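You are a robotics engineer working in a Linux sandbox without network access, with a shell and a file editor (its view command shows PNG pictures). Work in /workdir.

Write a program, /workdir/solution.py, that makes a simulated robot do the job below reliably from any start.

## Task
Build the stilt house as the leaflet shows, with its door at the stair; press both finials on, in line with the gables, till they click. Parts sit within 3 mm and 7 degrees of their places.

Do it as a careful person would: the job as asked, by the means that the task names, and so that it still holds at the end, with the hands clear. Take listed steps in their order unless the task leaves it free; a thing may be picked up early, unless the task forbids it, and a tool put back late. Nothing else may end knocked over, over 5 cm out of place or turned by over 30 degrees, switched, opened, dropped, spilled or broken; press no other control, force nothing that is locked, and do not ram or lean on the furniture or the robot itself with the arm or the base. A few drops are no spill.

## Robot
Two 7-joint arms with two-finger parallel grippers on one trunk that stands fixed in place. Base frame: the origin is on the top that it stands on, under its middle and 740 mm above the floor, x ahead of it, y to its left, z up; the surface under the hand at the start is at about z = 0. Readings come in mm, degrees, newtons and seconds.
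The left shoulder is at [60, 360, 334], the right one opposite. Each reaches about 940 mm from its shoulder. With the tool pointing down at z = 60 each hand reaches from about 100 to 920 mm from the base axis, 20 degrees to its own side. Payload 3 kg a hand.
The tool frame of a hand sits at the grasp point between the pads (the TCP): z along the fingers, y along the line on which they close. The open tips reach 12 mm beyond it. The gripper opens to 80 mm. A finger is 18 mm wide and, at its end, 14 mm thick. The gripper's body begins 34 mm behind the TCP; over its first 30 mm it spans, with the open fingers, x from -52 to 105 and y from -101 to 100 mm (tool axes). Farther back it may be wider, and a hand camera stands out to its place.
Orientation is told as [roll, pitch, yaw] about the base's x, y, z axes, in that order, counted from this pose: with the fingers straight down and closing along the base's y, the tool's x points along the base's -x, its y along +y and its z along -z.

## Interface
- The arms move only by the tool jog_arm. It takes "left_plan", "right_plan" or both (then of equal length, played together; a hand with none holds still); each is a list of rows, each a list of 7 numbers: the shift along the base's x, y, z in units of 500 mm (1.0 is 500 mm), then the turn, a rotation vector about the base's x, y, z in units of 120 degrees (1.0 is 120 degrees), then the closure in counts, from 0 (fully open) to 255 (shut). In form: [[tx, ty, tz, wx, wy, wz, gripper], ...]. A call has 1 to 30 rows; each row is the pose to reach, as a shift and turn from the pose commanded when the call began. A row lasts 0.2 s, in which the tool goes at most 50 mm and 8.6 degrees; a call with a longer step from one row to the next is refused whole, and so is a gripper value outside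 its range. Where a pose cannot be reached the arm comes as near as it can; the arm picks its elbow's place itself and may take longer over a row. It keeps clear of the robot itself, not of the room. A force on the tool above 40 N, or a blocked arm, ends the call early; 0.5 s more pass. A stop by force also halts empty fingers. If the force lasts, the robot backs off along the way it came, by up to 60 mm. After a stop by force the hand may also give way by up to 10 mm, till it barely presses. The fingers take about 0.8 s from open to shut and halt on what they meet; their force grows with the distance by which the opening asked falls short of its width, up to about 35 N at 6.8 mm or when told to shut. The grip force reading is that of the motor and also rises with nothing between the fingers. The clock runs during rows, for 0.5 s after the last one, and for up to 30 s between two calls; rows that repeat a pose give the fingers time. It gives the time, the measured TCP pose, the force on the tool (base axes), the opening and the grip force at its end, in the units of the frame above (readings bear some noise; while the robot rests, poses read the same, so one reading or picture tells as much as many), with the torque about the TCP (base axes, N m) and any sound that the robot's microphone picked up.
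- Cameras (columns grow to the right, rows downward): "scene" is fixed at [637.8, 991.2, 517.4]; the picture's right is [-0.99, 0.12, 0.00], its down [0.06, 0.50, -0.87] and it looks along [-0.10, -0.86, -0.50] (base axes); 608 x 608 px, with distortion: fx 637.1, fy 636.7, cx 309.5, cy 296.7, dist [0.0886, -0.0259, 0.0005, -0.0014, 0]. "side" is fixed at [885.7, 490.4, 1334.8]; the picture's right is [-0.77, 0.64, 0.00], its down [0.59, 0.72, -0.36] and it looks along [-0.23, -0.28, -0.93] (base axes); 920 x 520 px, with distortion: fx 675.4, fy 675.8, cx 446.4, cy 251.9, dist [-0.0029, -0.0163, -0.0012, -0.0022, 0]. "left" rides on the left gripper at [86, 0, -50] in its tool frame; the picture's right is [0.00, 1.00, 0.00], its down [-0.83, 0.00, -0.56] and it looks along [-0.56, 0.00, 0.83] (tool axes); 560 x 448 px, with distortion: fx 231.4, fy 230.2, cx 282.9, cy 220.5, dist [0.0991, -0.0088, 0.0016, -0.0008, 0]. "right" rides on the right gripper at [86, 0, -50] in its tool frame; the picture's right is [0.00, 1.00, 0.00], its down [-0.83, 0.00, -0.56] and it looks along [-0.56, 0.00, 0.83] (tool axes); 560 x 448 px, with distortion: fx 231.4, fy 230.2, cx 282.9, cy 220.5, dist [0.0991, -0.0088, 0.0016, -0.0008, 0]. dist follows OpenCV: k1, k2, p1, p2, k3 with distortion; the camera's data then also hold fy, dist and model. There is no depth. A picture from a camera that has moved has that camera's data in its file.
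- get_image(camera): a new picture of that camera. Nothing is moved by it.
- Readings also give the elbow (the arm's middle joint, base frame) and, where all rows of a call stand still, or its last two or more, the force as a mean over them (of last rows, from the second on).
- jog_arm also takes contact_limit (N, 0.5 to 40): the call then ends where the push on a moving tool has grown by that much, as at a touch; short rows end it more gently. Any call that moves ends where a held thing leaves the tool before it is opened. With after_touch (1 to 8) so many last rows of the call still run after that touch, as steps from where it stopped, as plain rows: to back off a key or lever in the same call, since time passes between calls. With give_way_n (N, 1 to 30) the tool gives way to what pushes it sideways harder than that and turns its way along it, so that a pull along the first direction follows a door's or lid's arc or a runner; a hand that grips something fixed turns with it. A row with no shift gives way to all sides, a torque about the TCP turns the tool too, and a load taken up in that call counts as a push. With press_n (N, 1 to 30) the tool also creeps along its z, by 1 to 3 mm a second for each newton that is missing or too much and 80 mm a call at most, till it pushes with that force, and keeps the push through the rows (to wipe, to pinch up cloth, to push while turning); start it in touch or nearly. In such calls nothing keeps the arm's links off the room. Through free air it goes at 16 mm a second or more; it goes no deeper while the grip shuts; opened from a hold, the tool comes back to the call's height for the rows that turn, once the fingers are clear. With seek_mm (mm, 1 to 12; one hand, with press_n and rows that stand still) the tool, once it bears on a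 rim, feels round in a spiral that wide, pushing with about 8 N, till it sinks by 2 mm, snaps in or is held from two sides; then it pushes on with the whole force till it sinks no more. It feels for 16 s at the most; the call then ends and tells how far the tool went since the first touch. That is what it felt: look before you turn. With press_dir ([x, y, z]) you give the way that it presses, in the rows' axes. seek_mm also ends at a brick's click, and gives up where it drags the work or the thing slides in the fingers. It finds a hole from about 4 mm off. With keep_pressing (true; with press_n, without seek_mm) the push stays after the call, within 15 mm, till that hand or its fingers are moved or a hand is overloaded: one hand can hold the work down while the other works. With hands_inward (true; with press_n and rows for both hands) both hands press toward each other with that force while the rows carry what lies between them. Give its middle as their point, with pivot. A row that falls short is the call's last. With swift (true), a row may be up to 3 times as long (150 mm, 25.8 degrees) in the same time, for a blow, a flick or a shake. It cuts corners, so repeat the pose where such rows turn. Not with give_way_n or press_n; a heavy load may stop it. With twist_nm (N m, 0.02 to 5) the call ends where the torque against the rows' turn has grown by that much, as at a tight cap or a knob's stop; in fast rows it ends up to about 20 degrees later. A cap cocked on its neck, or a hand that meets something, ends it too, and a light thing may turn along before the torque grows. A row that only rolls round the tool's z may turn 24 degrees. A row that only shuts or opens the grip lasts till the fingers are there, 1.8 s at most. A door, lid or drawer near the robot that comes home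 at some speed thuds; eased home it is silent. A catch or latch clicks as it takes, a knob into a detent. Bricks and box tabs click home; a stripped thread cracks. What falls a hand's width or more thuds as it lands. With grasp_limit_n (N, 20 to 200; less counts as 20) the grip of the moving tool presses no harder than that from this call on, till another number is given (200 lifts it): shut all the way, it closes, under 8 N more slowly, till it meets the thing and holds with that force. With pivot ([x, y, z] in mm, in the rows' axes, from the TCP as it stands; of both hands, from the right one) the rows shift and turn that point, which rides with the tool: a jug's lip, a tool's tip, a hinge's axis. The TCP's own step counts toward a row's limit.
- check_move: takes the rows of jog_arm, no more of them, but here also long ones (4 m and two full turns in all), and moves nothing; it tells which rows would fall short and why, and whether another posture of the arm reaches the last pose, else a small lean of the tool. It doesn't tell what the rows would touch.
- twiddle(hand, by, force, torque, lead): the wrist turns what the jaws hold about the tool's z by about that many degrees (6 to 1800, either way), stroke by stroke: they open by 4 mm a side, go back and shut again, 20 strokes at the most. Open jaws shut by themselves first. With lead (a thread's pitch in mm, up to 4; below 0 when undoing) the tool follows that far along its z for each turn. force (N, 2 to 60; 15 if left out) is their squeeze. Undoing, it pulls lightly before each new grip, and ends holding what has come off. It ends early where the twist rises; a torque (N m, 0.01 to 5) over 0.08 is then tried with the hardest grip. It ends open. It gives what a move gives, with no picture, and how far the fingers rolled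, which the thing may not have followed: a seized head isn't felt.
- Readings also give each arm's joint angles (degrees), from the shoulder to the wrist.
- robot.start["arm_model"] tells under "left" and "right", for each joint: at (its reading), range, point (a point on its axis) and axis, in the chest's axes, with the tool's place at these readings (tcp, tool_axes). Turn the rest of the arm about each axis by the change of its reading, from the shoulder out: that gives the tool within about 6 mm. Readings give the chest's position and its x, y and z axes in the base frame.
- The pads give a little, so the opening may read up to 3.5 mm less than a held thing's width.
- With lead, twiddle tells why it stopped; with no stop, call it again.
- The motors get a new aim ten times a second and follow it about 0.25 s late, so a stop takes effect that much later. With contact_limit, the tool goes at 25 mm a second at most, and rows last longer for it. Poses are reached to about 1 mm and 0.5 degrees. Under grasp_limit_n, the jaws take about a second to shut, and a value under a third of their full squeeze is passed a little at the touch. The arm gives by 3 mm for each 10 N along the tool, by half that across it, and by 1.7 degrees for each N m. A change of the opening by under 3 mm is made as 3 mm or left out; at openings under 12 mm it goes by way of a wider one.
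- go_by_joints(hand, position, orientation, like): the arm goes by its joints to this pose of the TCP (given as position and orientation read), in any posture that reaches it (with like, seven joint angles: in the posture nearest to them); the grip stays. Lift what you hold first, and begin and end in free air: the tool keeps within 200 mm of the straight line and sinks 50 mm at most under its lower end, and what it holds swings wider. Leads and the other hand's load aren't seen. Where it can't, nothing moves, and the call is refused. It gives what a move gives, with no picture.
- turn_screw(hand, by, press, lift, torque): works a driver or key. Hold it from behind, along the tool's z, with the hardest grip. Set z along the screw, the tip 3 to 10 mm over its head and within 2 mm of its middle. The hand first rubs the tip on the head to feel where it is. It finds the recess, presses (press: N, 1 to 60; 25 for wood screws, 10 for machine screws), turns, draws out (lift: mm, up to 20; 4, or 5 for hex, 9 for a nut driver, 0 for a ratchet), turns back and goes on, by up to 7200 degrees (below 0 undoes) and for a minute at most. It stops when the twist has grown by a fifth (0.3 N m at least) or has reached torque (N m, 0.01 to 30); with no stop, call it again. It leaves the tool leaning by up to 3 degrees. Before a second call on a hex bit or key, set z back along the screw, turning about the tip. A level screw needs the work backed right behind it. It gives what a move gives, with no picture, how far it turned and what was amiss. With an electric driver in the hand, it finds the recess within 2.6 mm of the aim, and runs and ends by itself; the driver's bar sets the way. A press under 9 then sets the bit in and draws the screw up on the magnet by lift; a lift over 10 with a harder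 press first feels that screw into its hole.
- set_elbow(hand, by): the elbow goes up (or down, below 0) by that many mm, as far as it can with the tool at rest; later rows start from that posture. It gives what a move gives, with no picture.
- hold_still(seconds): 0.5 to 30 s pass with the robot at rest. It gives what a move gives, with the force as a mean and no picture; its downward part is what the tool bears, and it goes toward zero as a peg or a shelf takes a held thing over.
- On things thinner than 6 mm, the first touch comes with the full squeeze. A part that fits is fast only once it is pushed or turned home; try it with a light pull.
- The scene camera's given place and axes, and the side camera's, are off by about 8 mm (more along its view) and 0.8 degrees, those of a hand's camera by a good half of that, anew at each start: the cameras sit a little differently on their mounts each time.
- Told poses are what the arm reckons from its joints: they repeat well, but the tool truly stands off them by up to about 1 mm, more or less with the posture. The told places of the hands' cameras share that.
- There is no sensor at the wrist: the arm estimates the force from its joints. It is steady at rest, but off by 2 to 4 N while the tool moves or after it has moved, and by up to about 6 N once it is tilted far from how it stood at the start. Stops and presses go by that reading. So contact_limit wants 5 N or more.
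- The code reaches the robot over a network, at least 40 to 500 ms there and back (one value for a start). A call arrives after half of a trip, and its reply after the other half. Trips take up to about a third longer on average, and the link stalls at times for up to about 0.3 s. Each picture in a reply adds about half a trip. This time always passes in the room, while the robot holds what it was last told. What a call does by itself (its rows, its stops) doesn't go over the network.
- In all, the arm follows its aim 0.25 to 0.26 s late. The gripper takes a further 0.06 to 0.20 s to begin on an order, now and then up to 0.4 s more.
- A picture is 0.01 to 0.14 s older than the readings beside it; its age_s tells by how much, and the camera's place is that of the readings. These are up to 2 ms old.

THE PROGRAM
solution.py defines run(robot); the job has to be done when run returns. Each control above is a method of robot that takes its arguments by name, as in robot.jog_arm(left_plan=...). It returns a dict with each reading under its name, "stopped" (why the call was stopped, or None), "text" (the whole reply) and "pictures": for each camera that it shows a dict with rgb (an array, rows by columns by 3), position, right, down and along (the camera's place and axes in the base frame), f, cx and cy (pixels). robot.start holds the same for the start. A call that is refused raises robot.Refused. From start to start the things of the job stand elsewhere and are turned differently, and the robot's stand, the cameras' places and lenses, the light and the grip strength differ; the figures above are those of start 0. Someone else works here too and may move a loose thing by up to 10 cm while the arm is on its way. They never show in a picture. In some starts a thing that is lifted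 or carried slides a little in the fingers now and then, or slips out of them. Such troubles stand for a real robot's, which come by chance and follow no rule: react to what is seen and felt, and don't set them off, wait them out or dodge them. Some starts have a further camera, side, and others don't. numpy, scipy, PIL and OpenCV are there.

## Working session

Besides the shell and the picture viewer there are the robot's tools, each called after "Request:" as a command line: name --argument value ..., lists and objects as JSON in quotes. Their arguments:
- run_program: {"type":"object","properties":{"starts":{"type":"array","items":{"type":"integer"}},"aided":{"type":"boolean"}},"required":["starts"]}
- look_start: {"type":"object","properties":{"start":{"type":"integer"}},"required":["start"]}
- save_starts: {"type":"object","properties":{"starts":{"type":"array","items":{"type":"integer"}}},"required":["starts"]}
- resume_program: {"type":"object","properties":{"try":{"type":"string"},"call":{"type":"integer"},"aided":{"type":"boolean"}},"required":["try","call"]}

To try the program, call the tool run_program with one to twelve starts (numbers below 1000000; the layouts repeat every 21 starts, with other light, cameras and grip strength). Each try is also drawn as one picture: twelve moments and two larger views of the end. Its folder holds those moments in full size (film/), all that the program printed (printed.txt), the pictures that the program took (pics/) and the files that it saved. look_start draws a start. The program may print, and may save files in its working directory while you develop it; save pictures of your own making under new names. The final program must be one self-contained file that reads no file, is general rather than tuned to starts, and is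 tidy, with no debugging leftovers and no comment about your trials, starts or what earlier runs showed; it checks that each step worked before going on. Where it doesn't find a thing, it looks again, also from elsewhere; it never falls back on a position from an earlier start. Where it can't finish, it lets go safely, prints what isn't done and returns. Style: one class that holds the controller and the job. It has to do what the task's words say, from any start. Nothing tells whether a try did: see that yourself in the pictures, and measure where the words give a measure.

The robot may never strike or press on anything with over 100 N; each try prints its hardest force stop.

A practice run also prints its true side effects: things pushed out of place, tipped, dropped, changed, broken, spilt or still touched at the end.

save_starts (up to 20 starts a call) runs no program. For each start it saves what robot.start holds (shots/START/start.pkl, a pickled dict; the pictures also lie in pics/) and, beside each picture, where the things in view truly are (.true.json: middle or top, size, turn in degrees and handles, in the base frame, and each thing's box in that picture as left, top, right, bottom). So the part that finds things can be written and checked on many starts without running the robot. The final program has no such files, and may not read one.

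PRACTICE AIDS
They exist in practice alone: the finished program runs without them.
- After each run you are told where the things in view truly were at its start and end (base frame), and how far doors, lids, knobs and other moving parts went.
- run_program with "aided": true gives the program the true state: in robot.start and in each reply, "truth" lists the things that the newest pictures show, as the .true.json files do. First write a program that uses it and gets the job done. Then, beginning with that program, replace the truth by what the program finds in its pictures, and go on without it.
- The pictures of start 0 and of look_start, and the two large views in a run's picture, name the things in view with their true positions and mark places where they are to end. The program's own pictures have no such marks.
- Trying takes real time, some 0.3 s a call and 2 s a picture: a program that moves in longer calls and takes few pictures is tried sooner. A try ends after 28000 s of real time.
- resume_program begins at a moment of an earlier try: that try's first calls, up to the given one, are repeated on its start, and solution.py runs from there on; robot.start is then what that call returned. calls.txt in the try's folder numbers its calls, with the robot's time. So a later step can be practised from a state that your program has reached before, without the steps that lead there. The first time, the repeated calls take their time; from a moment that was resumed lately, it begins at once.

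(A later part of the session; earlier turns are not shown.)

```bash
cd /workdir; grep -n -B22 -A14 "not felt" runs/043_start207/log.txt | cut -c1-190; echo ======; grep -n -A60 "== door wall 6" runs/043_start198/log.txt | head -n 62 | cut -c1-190
```

```text
7- [56] load m0.69/0.66 s1 [ 0.4 -0.1 -0.3] [-0.1  0.  -0.3] base [ 0.  0. -0.] [-0.  -0.1 -0. ] vis [152, 76]
8- lower 0.1 F [1.  0.4 1.9] off [-0.1  0.1  0.1]
9- [62] seat m0.67 [ 0.1 -0.1 -0.4] [-0.1  0.4 -0.6]
10-== stilt 1 @call 62 t=140
11- plan right c17 w12 lean 0/0 open 32/28
12- [66] confirm m0.77 [ 0.   0.5 -0.2] [-0.  -0.  -0.7]
13- [75] load m0.68/0.65 s1 [ 0.6  0.1 -0.5] [ 0.1 -0.5 -0.1] base [ 0.2  0.  -0.1] [-0.   0.  -0.1] vis [152, 80]
14- [78] load m0.66/0.64 s1 [0.5 0.2 0.1] [-0.1  0.5 -0. ] base [ 0.1  0.  -0. ] [-0.   0.  -0.1] vis [152, 79]
15- lower 0.0 F [1.9 0.7 1.3] off [-0.1  0.1  0. ]
16- [84] seat m0.65 [ 0.3  0.2 -0.6] [0.1 0.5 0.2]
17-== stilt 2 @call 84 t=183
18- plan right c12 w12 lean 0/0 open 32/28
19- [90] confirm m0.72 [ 0.3  0.6 -0. ] [-0. -0.  0.]
20- [100] load m0.71/0.72 s0 [-0.3  0.1 -0.4] [ 0.  -0.7  0.2] base [ 0.1  0.  -0.1] [ 0.1  0.  -0.1] vis [129, 74]
21- [103] load m0.68/0.70 s1 [ 0.8  0.  -0. ] [-0.1  0.7 -0.3] base [ 0.1  0.  -0. ] [-0. -0. -0.] vis [149, 72]
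22- lower 0.2 F [0.  0.2 3.6] off [0.4 0.4 0.2]
23- [109] seat m0.75 [-0.   0.2  0.2] [0.1 0.2 0.2]
24-== stilt 3 @call 109 t=231
25- plan right c12 w12 lean 0/0 open 32/28
26- [113] confirm m0.76 [ 0.4  0.4 -0.1] [-0.   0.   2.3]
27-   [116] jog_arm stopped=stopped in row 1 (right hand): the force on the tool passed its limit at 40 N (the readings are from after the stop); the commanded pose is now the me
28- [118] MISS stilt by lose m0.76 at [ 447.6 -244.    41.5] 
29:Trying again: the stilt is not felt where it was seen.
30-   find level=True 0.21 (array([ 428., -258.,   42.]), [-0.0, -0.0, 1.0])
31-   find level=False 0.57 (array([ 409., -247.,   14.]), [-0.79, 0.48, -0.39])
32-  [127] best place stilt m0.57 views 3 [ 408.5 -246.7   13.7] [-0.79, 0.48, -0.39]
33-  [132] best place stilt m0.65 views 5 [ 408.5 -246.2   14.5] [-0.8, 0.48, -0.35]
34-  check gabl 0.66/1009 gabl 0.66/1139
35-== stilt 3 @call 132 t=277
36- plan right c40 w12 lean 21/21 open 28/28
37- [135] confirm m0.70 [0.2 0.4 0.1] [-0.   0.   0.1]
38- [140] load m0.80/0.77 s2 [-0.9 -0.1  1.1] [-0.3  2.1  0.4] base None vis [94]
39- [140] hand over right w12 > w12
40- [148] load m0.72/0.73 s1 [-0.2  0.2  0. ] [ 0.3 -0.6 -0. ] base None vis [76, 95]
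41- [155] load m0.59/0.77 s1 [0.1 0.  0.3] [-0.1 -0.6  0.6] base None vis [141, 105]
42- [165] load m0.62/0.62 s1 [-0.4 -0.2 -0.5] [ 0.  -0.2  0.4] base [0.1 0.1 0.1] [-0. -0. -0.] vis [141, 65]
43- [168] load m0.66/0.66 s1 [0.7 0.  0.3] [ 0.1  0.8 -0.1] base [ 0.  0. -0.] [-0. -0. -0.] vis [141, 62]
======
48:== door wall 6 @call 186 t=398
49- plan right c26 w5 lean 0/0 open 25/21
50- [190] confirm m0.54 [-0.3 -0.2  0.2] [0.  0.  0.3]
51- [198] load m0.43/0.82 s1 [-0.3  0.6  0.1] [ 0.1  0.  -0.1] base [-0. -0. -0.] [-0.  0.  0.] vis [110, 405]
52- [201] load m0.41/0.81 s1 [0.1 0.3 0. ] [-0.3  0.  -0.1] base [-0.  0. -0.] [ 0.  0. -0.] vis [112, 409]
53-   [203] jog_arm stopped=stopped in row 9 (right hand): the force on the tool changed by as much as was asked; the commanded pose now lies on the row's line, as far along as t
54- lower 3.0 F [ 0.1  0.6 -2. ] off [1.1 0.5 3.2]
55-  rub 2 3.0 -> 2.2
56-  rub 3.2 2.2 -> 2.0
57- [211] MISS door wall by lose m0.35 at [615.9  86.8  92.8] 
58-Trying again: the door wall is not seen in its seat.
59-  [220] best place door wall m0.62 views 3 [619.1  90.9  88.9] [0.26, 0.04, 0.96]
60-  [226] best place door wall m0.65 views 5 [618.9  91.   88.7] [0.27, 0.03, 0.96]
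61-  check boar 0.82/1417 wind 0.11/1908 stil 0.18/84 stil 0.26/71 stil 0.21/67 stil 0.36/83 floo 0.22/1959
62- [226] MISS window wall by check_things m0.19 at [539.7  81.7  94.8] 
63-   find level=True 0.27 (array([560.,  84.,  94.]), [-0.0, -0.0, 1.0])
64-   find level=False 0.74 (array([551.,  84., 107.]), [0.28, 0.03, 0.96])
65-  [233] best place window wall m0.74 views 3 [550.9  83.9 107.3] [0.28, 0.03, 0.96]
66-  [238] best place window wall m0.75 views 5 [550.8  83.9 107. ] [0.29, 0.03, 0.96]
67-  check
68-== window wall 5 @call 238 t=520
69- plan left c13 w5 lean 17/0 open 25/21
70- [243] confirm m0.53 [0.4 0.1 0.1] [-0.  -0.  -0.1]
71- [250] load m0.78/0.80 s1 [ 1.3  0.  -0.1] [-0.2 -0.1  0.4] base [ 0.2 -0.1  0.1] [ 0.  -0.   0.2] vis [165, 294]
72- [253] load m0.74/0.78 s1 [-0.1 -0.   0.2] [-0.   0.3  0.1] base [0.1 0.1 0.1] [-0.   0.   0.1] vis [165, 282]
73-   [255] jog_arm stopped=stopped in row 7 (left hand): the force on the tool changed by as much as was asked; the commanded pose now lies on the row's line, as far along as th
74- lower 7.3 F [0.4 1.5 4.5] off [ 0.4 -0.4  7.3]
75-   [257] jog_arm stopped=stopped in row 5 (left hand): the force on the tool changed by as much as was asked; the commanded pose now lies on the row's line, as far along as th
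76-  rub 2 7.3 -> 7.5
77-   [259] jog_arm stopped=stopped in row 5 (left hand): the force on the tool changed by as much as was asked; the commanded pose now lies on the row's line, as far along as th
78-  rub 3.2 7.5 -> 7.1
79- [262] load m0.61/0.80 s1 [-0.2  0.1 -0.2] [-0.   0.5 -0.1] base [-0.1  0.  -0.1] [-0. -0. -0.] vis [165, 276]
80-   [264] jog_arm stopped=stopped in row 8 (left hand): the force on the tool changed by as much as was asked; the commanded pose now lies on the row's line, as far along as th
81- lower 7.6 F [0.5 0.6 3.2] off [ 1.6 -0.7  7.6]
82-   [266] jog_arm stopped=stopped in row 5 (left hand): the force on the tool changed by as much as was asked; the commanded pose now lies on the row's line, as far along as th
83-  rub 2 7.6 -> 7.7
84-   [268] jog_arm stopped=stopped in row 5 (left hand): the force on the tool changed by as much as was asked; the commanded pose now lies on the row's line, as far along as th
85-  rub 3.2 7.7 -> 7.3
86- [271] load m0.65/0.78 s0 [-0.   0.   0.2] [-0.   0.1 -0. ] base [-0.  -0.1  0.2] [-0.   0.  -0.1] vis [164, 279]
87-   [273] jog_arm stopped=stopped in row 8 (left hand): the force on the tool changed by as much as was asked; the commanded pose now lies on the row's line, as far along as th
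88- lower 6.7 F [ 0.7 -0.3  2.7] off [ 1.2 -0.1  6.7]
89-   [275] jog_arm stopped=stopped in row 5 (left hand): the force on the tool changed by as much as was asked; the commanded pose now lies on the row's line, as far along as th
90-  rub 2 6.7 -> 6.8
91-   [277] jog_arm stopped=stopped in row 5 (left hand): the force on the tool changed by as much as was asked; the commanded pose now lies on the row's line, as far along as th
92-  rub 3.2 6.8 -> 7.5
93- [280] load m0.67/0.80 s1 [ 0.7 -0.2  0.1] [0.  0.1 0. ] base [-0.5  0.4  0. ] [ 0.1  0.  -0.1] vis [164, 276]
94- lower -0.1 F [1.3 0.6 3.5] off [ 0.2 -0.1 -0.1]
95- [286] seat m0.75 [0.  0.7 0.4] [0.1 0.1 0.1]
96:== door wall 6 @call 286 t=619
97- plan left c12 w5 lean 16/0 open 25/21
98- [289] confirm m0.26 [ 0.3 -0.1  0. ] [-0.   0.  -0.7]
99-   [291] jog_arm stopped=stopped in row 6 (left hand): the force on the tool changed by as much as was asked; the commanded pose now lies on the row's line, as far along as th
100- [292] MISS door wall by lose m0.26 at [619.2  90.9  88.7] 
101-Trying again: the door wall is not felt where it was seen.
102-  [299] best place door wall m0.79 views 3 [609.4  90.2  94.6] [-0.0, -0.0, 1.0]
103-  [304] best place door wall m0.79 views 5 [609.3  90.2  94.6] [-0.0, 0.0, 1.0]
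104-  check stil 0.52/56 stil 0.52/55 stil 0.38/64 stil 0.45/69 floo 0.80/1937 boar 0.85/1609 wind 0.67/1903
105-== gable 7 @call 304 t=657
106- plan right c6 w5 lean 0/0 open 25/21
107- [309] confirm m0.50 [-0.5 -0.3  0.1] [-0.  -0.   0.2]
108- [316] load m0.69/0.78 s1 [-0.2 -0.  -0.2] [-0.3 -0.1 -0.1] base [-0.2  0.   0.1] [-0.1  0.1  0. ] vis [108, 228]
109- [319] load m0.62/0.80 s1 [ 0.5  0.  -0.3] [ 0.  -0.2 -0.1] base [-0. -0.  0.] [-0.   0.1 -0. ] vis [109, 206]
```

```bash
cd /workdir/dev; python calls.py 043_start207 110 120 | cut -c1-260; cat sn.py | head -n 30; grep -n "^11[3-8]" ../runs/043_start207/calls.txt | cut -c1-200; ls ../runs/043_start207/film ../runs/043_start207/pics | head -n 40
```

```text
110 jog_ l 3  t235 [580.3 209.  136.9] [   0.  -44. -111.] F [ 0.6  0.  -0.7] w80.1 g0  
111 jog_ r 1  t236 [442.3  65.5 104.7] [ 0.  0. 92.] F [ 0.2  1.1 -1. ] w31.9 g0  
112 jog_ r 20  t241 [ 448.3 -245.5  107.1] [ 0.  0. -2.] F [0.8 1.4 0.6] w31.9 g0  
113 img right
114 jog_ r 1  t242 [ 448.5 -244.8  106.3] [-0. -0.  0.] F [ 0.3  0.6 -0.1] w31.9 g0  
115 jog_ r 11 {'contact_limit': 9} t246 [ 448.5 -245.1   56.4] [0. 0. 0.] F [1.1 0.3 0.2] w31.9 g0  
116 jog_ r 1  t247 [ 449.  -244.9   56.2] [0. 0. 1.] F [0.7 1.1 1.5] w16.1 g0 stopped in row 1 (right hand): the force on the tool passed its limit  
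117 jog_ r 1  t249 [ 449.  -245.    56.3] [0. 0. 0.] F [0.7 1.2 1.5] w31.9 g0  
118 jog_ r 8  t251 [ 448.7 -245.2  106.6] [0. 0. 1.] F [0.  1.5 0. ] w31.9 g0  
119 jog_ l 2  t252 [580.1 208.5 170.5] [   0.  -44. -111.] F [ 0.7 -1.9 -0.5] w80.1 g0  
120 jog_ r 3  t254 [ 448.4 -244.9  170.1] [0. 0. 1.] F [0.6 1.  1. ] w31.9 g0  
"""sn.py run:call[:tag] ..: draws the last snapshot at these calls"""
from rp import *
def show(specs,out='/workdir/v/a.png',size=300,pad=20,cols=4):
    ims=[]; L=[]; cache={}
    for spec in specs:
        name,call,*tag=spec.split(':')
        if name not in cache: cache[name]=records(name)
        run,R,SN=cache[name]
        c=[s for s in SN if s[2]['call']==int(call) and not s[1].startswith('pre') and (not tag or s[1]==tag[0])]
        b,V,T=snap(R,c[-1]); b.things=b.without(b.things,T)+T
        for v in V[:3]:
            for d in (0,1): ims.append(draw(b,v,T,crop=T,size=size,pad=pad,dots=d)); L.append(f'{spec[-10:]} {b.merit(T[0],[v]):.2f}' if d else '')
    mosaic(ims,out,cols=cols,labels=L)
if __name__=='__main__': show(sys.argv[1:])
113:113 241.2 s get_image
114:114 242.5 s jog_arm
115:115 246.2 s jog_arm
116:116 247.4 s jog_arm
117:117 248.7 s jog_arm
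118:118 251.1 s jog_arm
../runs/043_start207/film:
00_0s.png
01_46s.png
02_72s.png
03_127s.png
04_183s.png
05_261s.png
06_326s.png
07_453s.png
08_630s.png
09_822s.png
10_912s.png
11_1050s.png

../runs/043_start207/pics:
000_left.json
000_left.png
000_right.json
000_right.png
000_scene.json
000_scene.png
000_side.json
000_side.png
002_right.json
002_right.png
005_right.json
005_right.png
007_right.json
007_right.png
010_left.json
010_left.png
012_left.json
012_left.png
015_left.json
015_left.png
019_left.json
019_left.png
022_left.json
022_left.png
027_left.json
```

```bash
cd /workdir/dev; python calls.py 043_start198 201 211 | cut -c1-260; rm -f ../v/a.png; python sn.py 043_start198:201 043_start198:211 | cut -c1-150
```

```text
201 img left
202 jog_ r 2 {'contact_limit': 12} t432 [615.9  43.1 125.6] [ 0.  0. 96.] F [-1.   2.2 -0.9] w5.1 g28  
203 jog_ r 9 {'contact_limit': 8} t435 [617.   43.8 118.5] [-0. -0. 96.] F [ 0.1  0.6 -2. ] w5.1 g27 stopped in row 9 (right hand): the force on the tool changed by as muc 
204 jog_ r 20 {'press_n': 2, 'press_dir': [0, 0, -1]} t440 [617.   44.5 117.8] [ 0. -0. 96.] F [0.7 0.7 1. ] w5.1 g27  
205 jog_ r 3 {'contact_limit': 8} t442 [617.8  43.7 117.7] [-0. -0. 96.] F [1.  0.3 5.7] w5.1 g27  
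206 jog_ r 20 {'press_n': 2, 'press_dir': [0, 0, -1]} t447 [616.9  44.  117.8] [ 0. -0. 96.] F [0.5 2.6 1.6] w5.1 g27  
207 jog_ r 3 {'contact_limit': 8} t448 [617.6  43.7 117.5] [-0. -0. 96.] F [0.8 1.8 6.5] w5.1 g27  
208 jog_ r 1  t450 [617.5  43.6 117.4] [ 0. -0. 96.] F [ 1.   1.7 -0.9] w21.1 g0  
209 jog_ r 8  t452 [616.1  43.4 173.2] [ 0. -0. 96.] F [-1.2  1.  -0.9] w21.1 g0  
210 img right
211 img left
```

View /workdir/v/a.png

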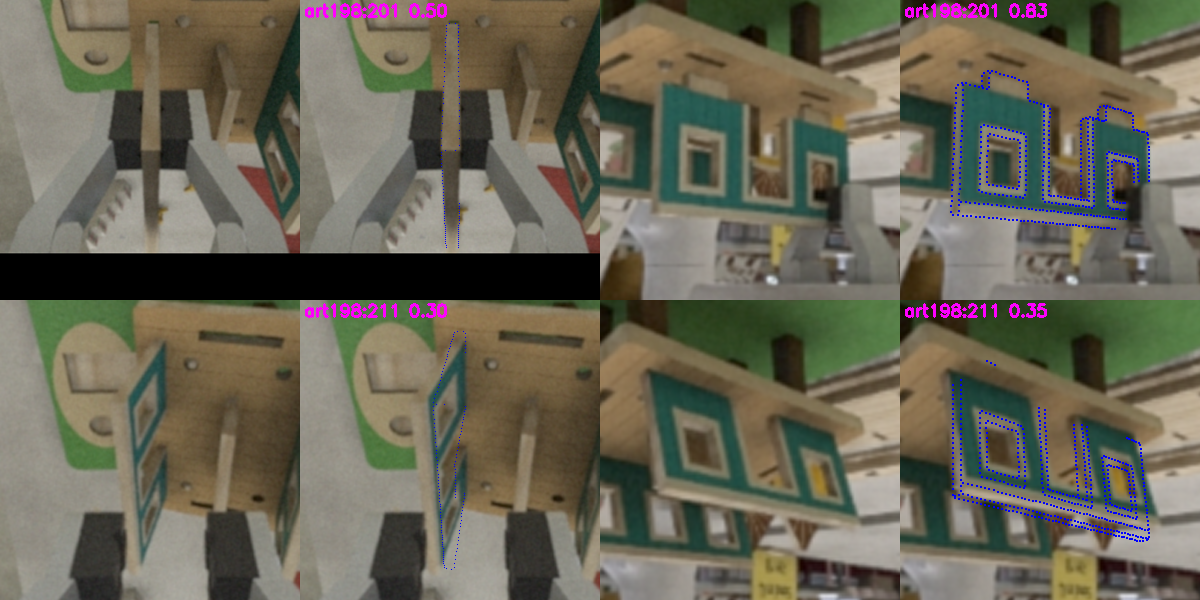

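```bash
cd /workdir; python - <<'EOF'
import cv2,numpy as np,glob
fs=sorted(glob.glob('runs/043_start207/pics/11[0-9]_*.png')+glob.glob('runs/043_start207/pics/12[0-7]_*.png')); print(fs)
ims=[cv2.imread(f) for f in fs[:2]]
cv2.imwrite('v/b.png',np.hstack(ims))
EOF
```

```text
['runs/043_start207/pics/113_right.png', 'runs/043_start207/pics/123_right.png', 'runs/043_start207/pics/124_left.png', 'runs/043_start207/pics/127_right.png']
```

View /workdir/v/b.png

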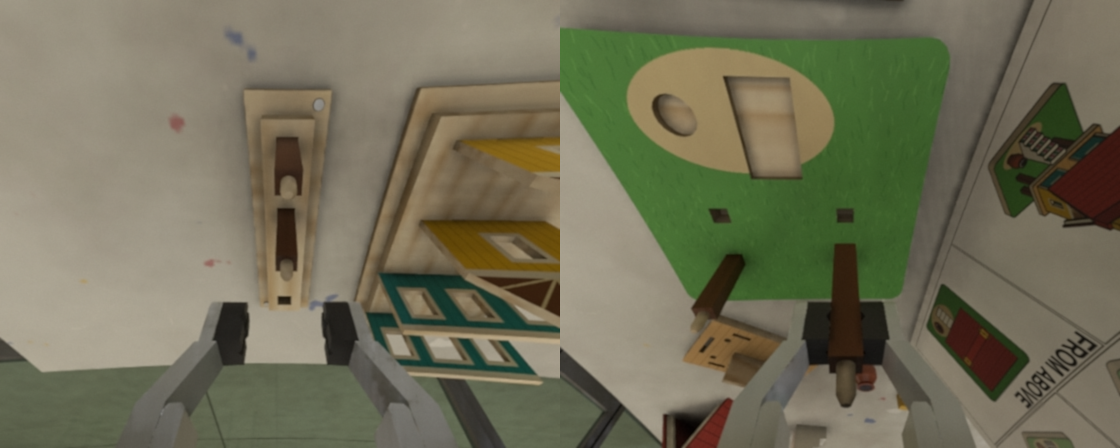

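```bash
cd /workdir/dev; rm -f ../v/a.png; python - <<'EOF'
from sn import *
show(['043_start207:113','043_start207:132'],pad=90)
run,R,SN=records('043_start207')
for k in (115,116,117):
    print(k, R[k][2]['text'][:900].replace('\n',' | '))
EOF
```

```text
115 clock: 246.2 | left_position: [580.6, 208.9, 136.6] | left_orientation: [0.6, -43.8, -110.6] | left_wrist_force: [0.2, -0.6, -1.0] | left_torque: [-0.13, -0.02, -0.16] | left_gripper_width: 80.1 | left_grip_force: 0.1 | left_joint angles: [-7.8, 24.4, 13.3, 119.7, 44.3, 58.7, -136.6] | left_elbow: [264.0, 369.0, 589.1] | right_position: [448.5, -245.1, 56.4] | right_orientation: [0.1, 0.1, 0.5] | right_wrist_force: [1.1, 0.3, 0.2] | right_torque: [0.01, 0.16, 0.11] | right_gripper_width: 31.9 | right_grip_force: 0.2 | right_joint angles: [24.2, 13.9, -6.1, 153.8, 7.6, 12.5, 10.4] | right_elbow: [206.0, -304.1, 621.0] | right joints allow a turn about the tool's z of: [150.0, -270.0] | chest position: [-0.1, -0.1, 334.1] | chest axes: [[1.0, 0.0, 0.0], [0.0, 1.0, 0.0], [0.0, 0.0, 1.0]]
116 clock: 247.4 | left_position: [580.6, 208.9, 136.6] | left_orientation: [0.6, -43.8, -110.6] | left_wrist_force: [0.2, 0.6, -0.6] | left_mean force: [0.17, -0.47, -0.94] | left_torque: [-0.22, -0.07, -0.14] | left_gripper_width: 80.1 | left_grip_force: 0.0 | left_joint angles: [-7.8, 24.4, 13.3, 119.7, 44.3, 58.7, -136.6] | left_elbow: [264.0, 369.0, 589.1] | right_position: [449.0, -244.9, 56.2] | right_orientation: [0.2, 0.0, 0.6] | right_wrist_force: [0.7, 1.1, 1.5] | right_mean force: [0.38, 0.37, 3.12] | right_torque: [-0.04, 0.11, 0.04] | right_gripper_width: 16.1 | right_grip_force: 0.1 | right_joint angles: [24.1, 14.0, -6.0, 153.8, 7.7, 12.3, 10.2] | right_elbow: [206.0, -304.1, 621.0] | right joints allow a turn about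 the tool's z of: [150.0, -270.0] | chest position: [-0.1, -0.1, 334.1] | chest axes: [[1.0, 0.0, 0.0], [0.0, 1.0, 0.0], [0.0, 0.0, 1.0]] | stops so far: 1, the hardest at 40 N | stopped in row 1 (right hand):
117 clock: 248.7 | left_position: [580.7, 208.9, 136.6] | left_orientation: [0.6, -43.8, -110.6] | left_wrist_force: [0.2, 0.5, -0.8] | left_mean force: [0.26, 0.53, -0.68] | left_torque: [-0.23, -0.08, -0.13] | left_gripper_width: 80.1 | left_grip_force: 0.0 | left_joint angles: [-7.8, 24.4, 13.3, 119.7, 44.3, 58.7, -136.6] | left_elbow: [264.0, 369.0, 589.1] | right_position: [449.0, -245.0, 56.3] | right_orientation: [0.2, 0.0, 0.5] | right_wrist_force: [0.7, 1.2, 1.5] | right_mean force: [0.66, 1.19, 1.55] | right_torque: [-0.05, 0.1, 0.03] | right_gripper_width: 31.9 | right_grip_force: 0.0 | right_joint angles: [24.1, 14.0, -6.0, 153.8, 7.6, 12.4, 10.2] | right_elbow: [206.0, -304.1, 621.0] | right joints allow a turn about the tool's z of: [150.0, -270.0] | chest position: [-0.1, -0.1, 334.1] | chest axes: [[1.0, 0.0, 0.0], [0.0, 1.0, 0.0], [0.0, 0.0, 1.0]] | stops so far: 1, the hardest at 40 N
```

View /workdir/v/a.png

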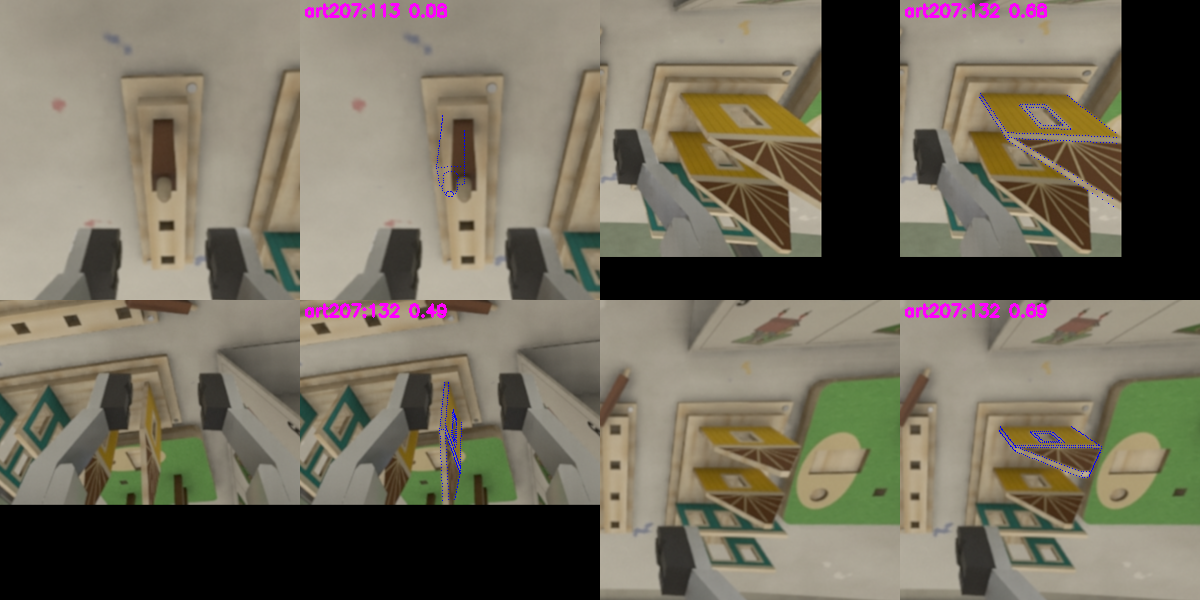

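```bash
cd /workdir
cp -r src /tmp/src_043; dev/build.sh dev "DROPS={'stilt':.15,'floor':.15,'window wall':.25,'door wall':.25,'gable':.15,'jar':.5,'stair':.5,'roof':.3,'finial':.5}\nMOST=5"; tail -n 2 solution.py
```

```text
DROPS={'stilt':.15,'floor':.15,'window wall':.25,'door wall':.25,'gable':.15,'jar':.5,'stair':.5,'roof':.3,'finial':.5}
MOST=5
```

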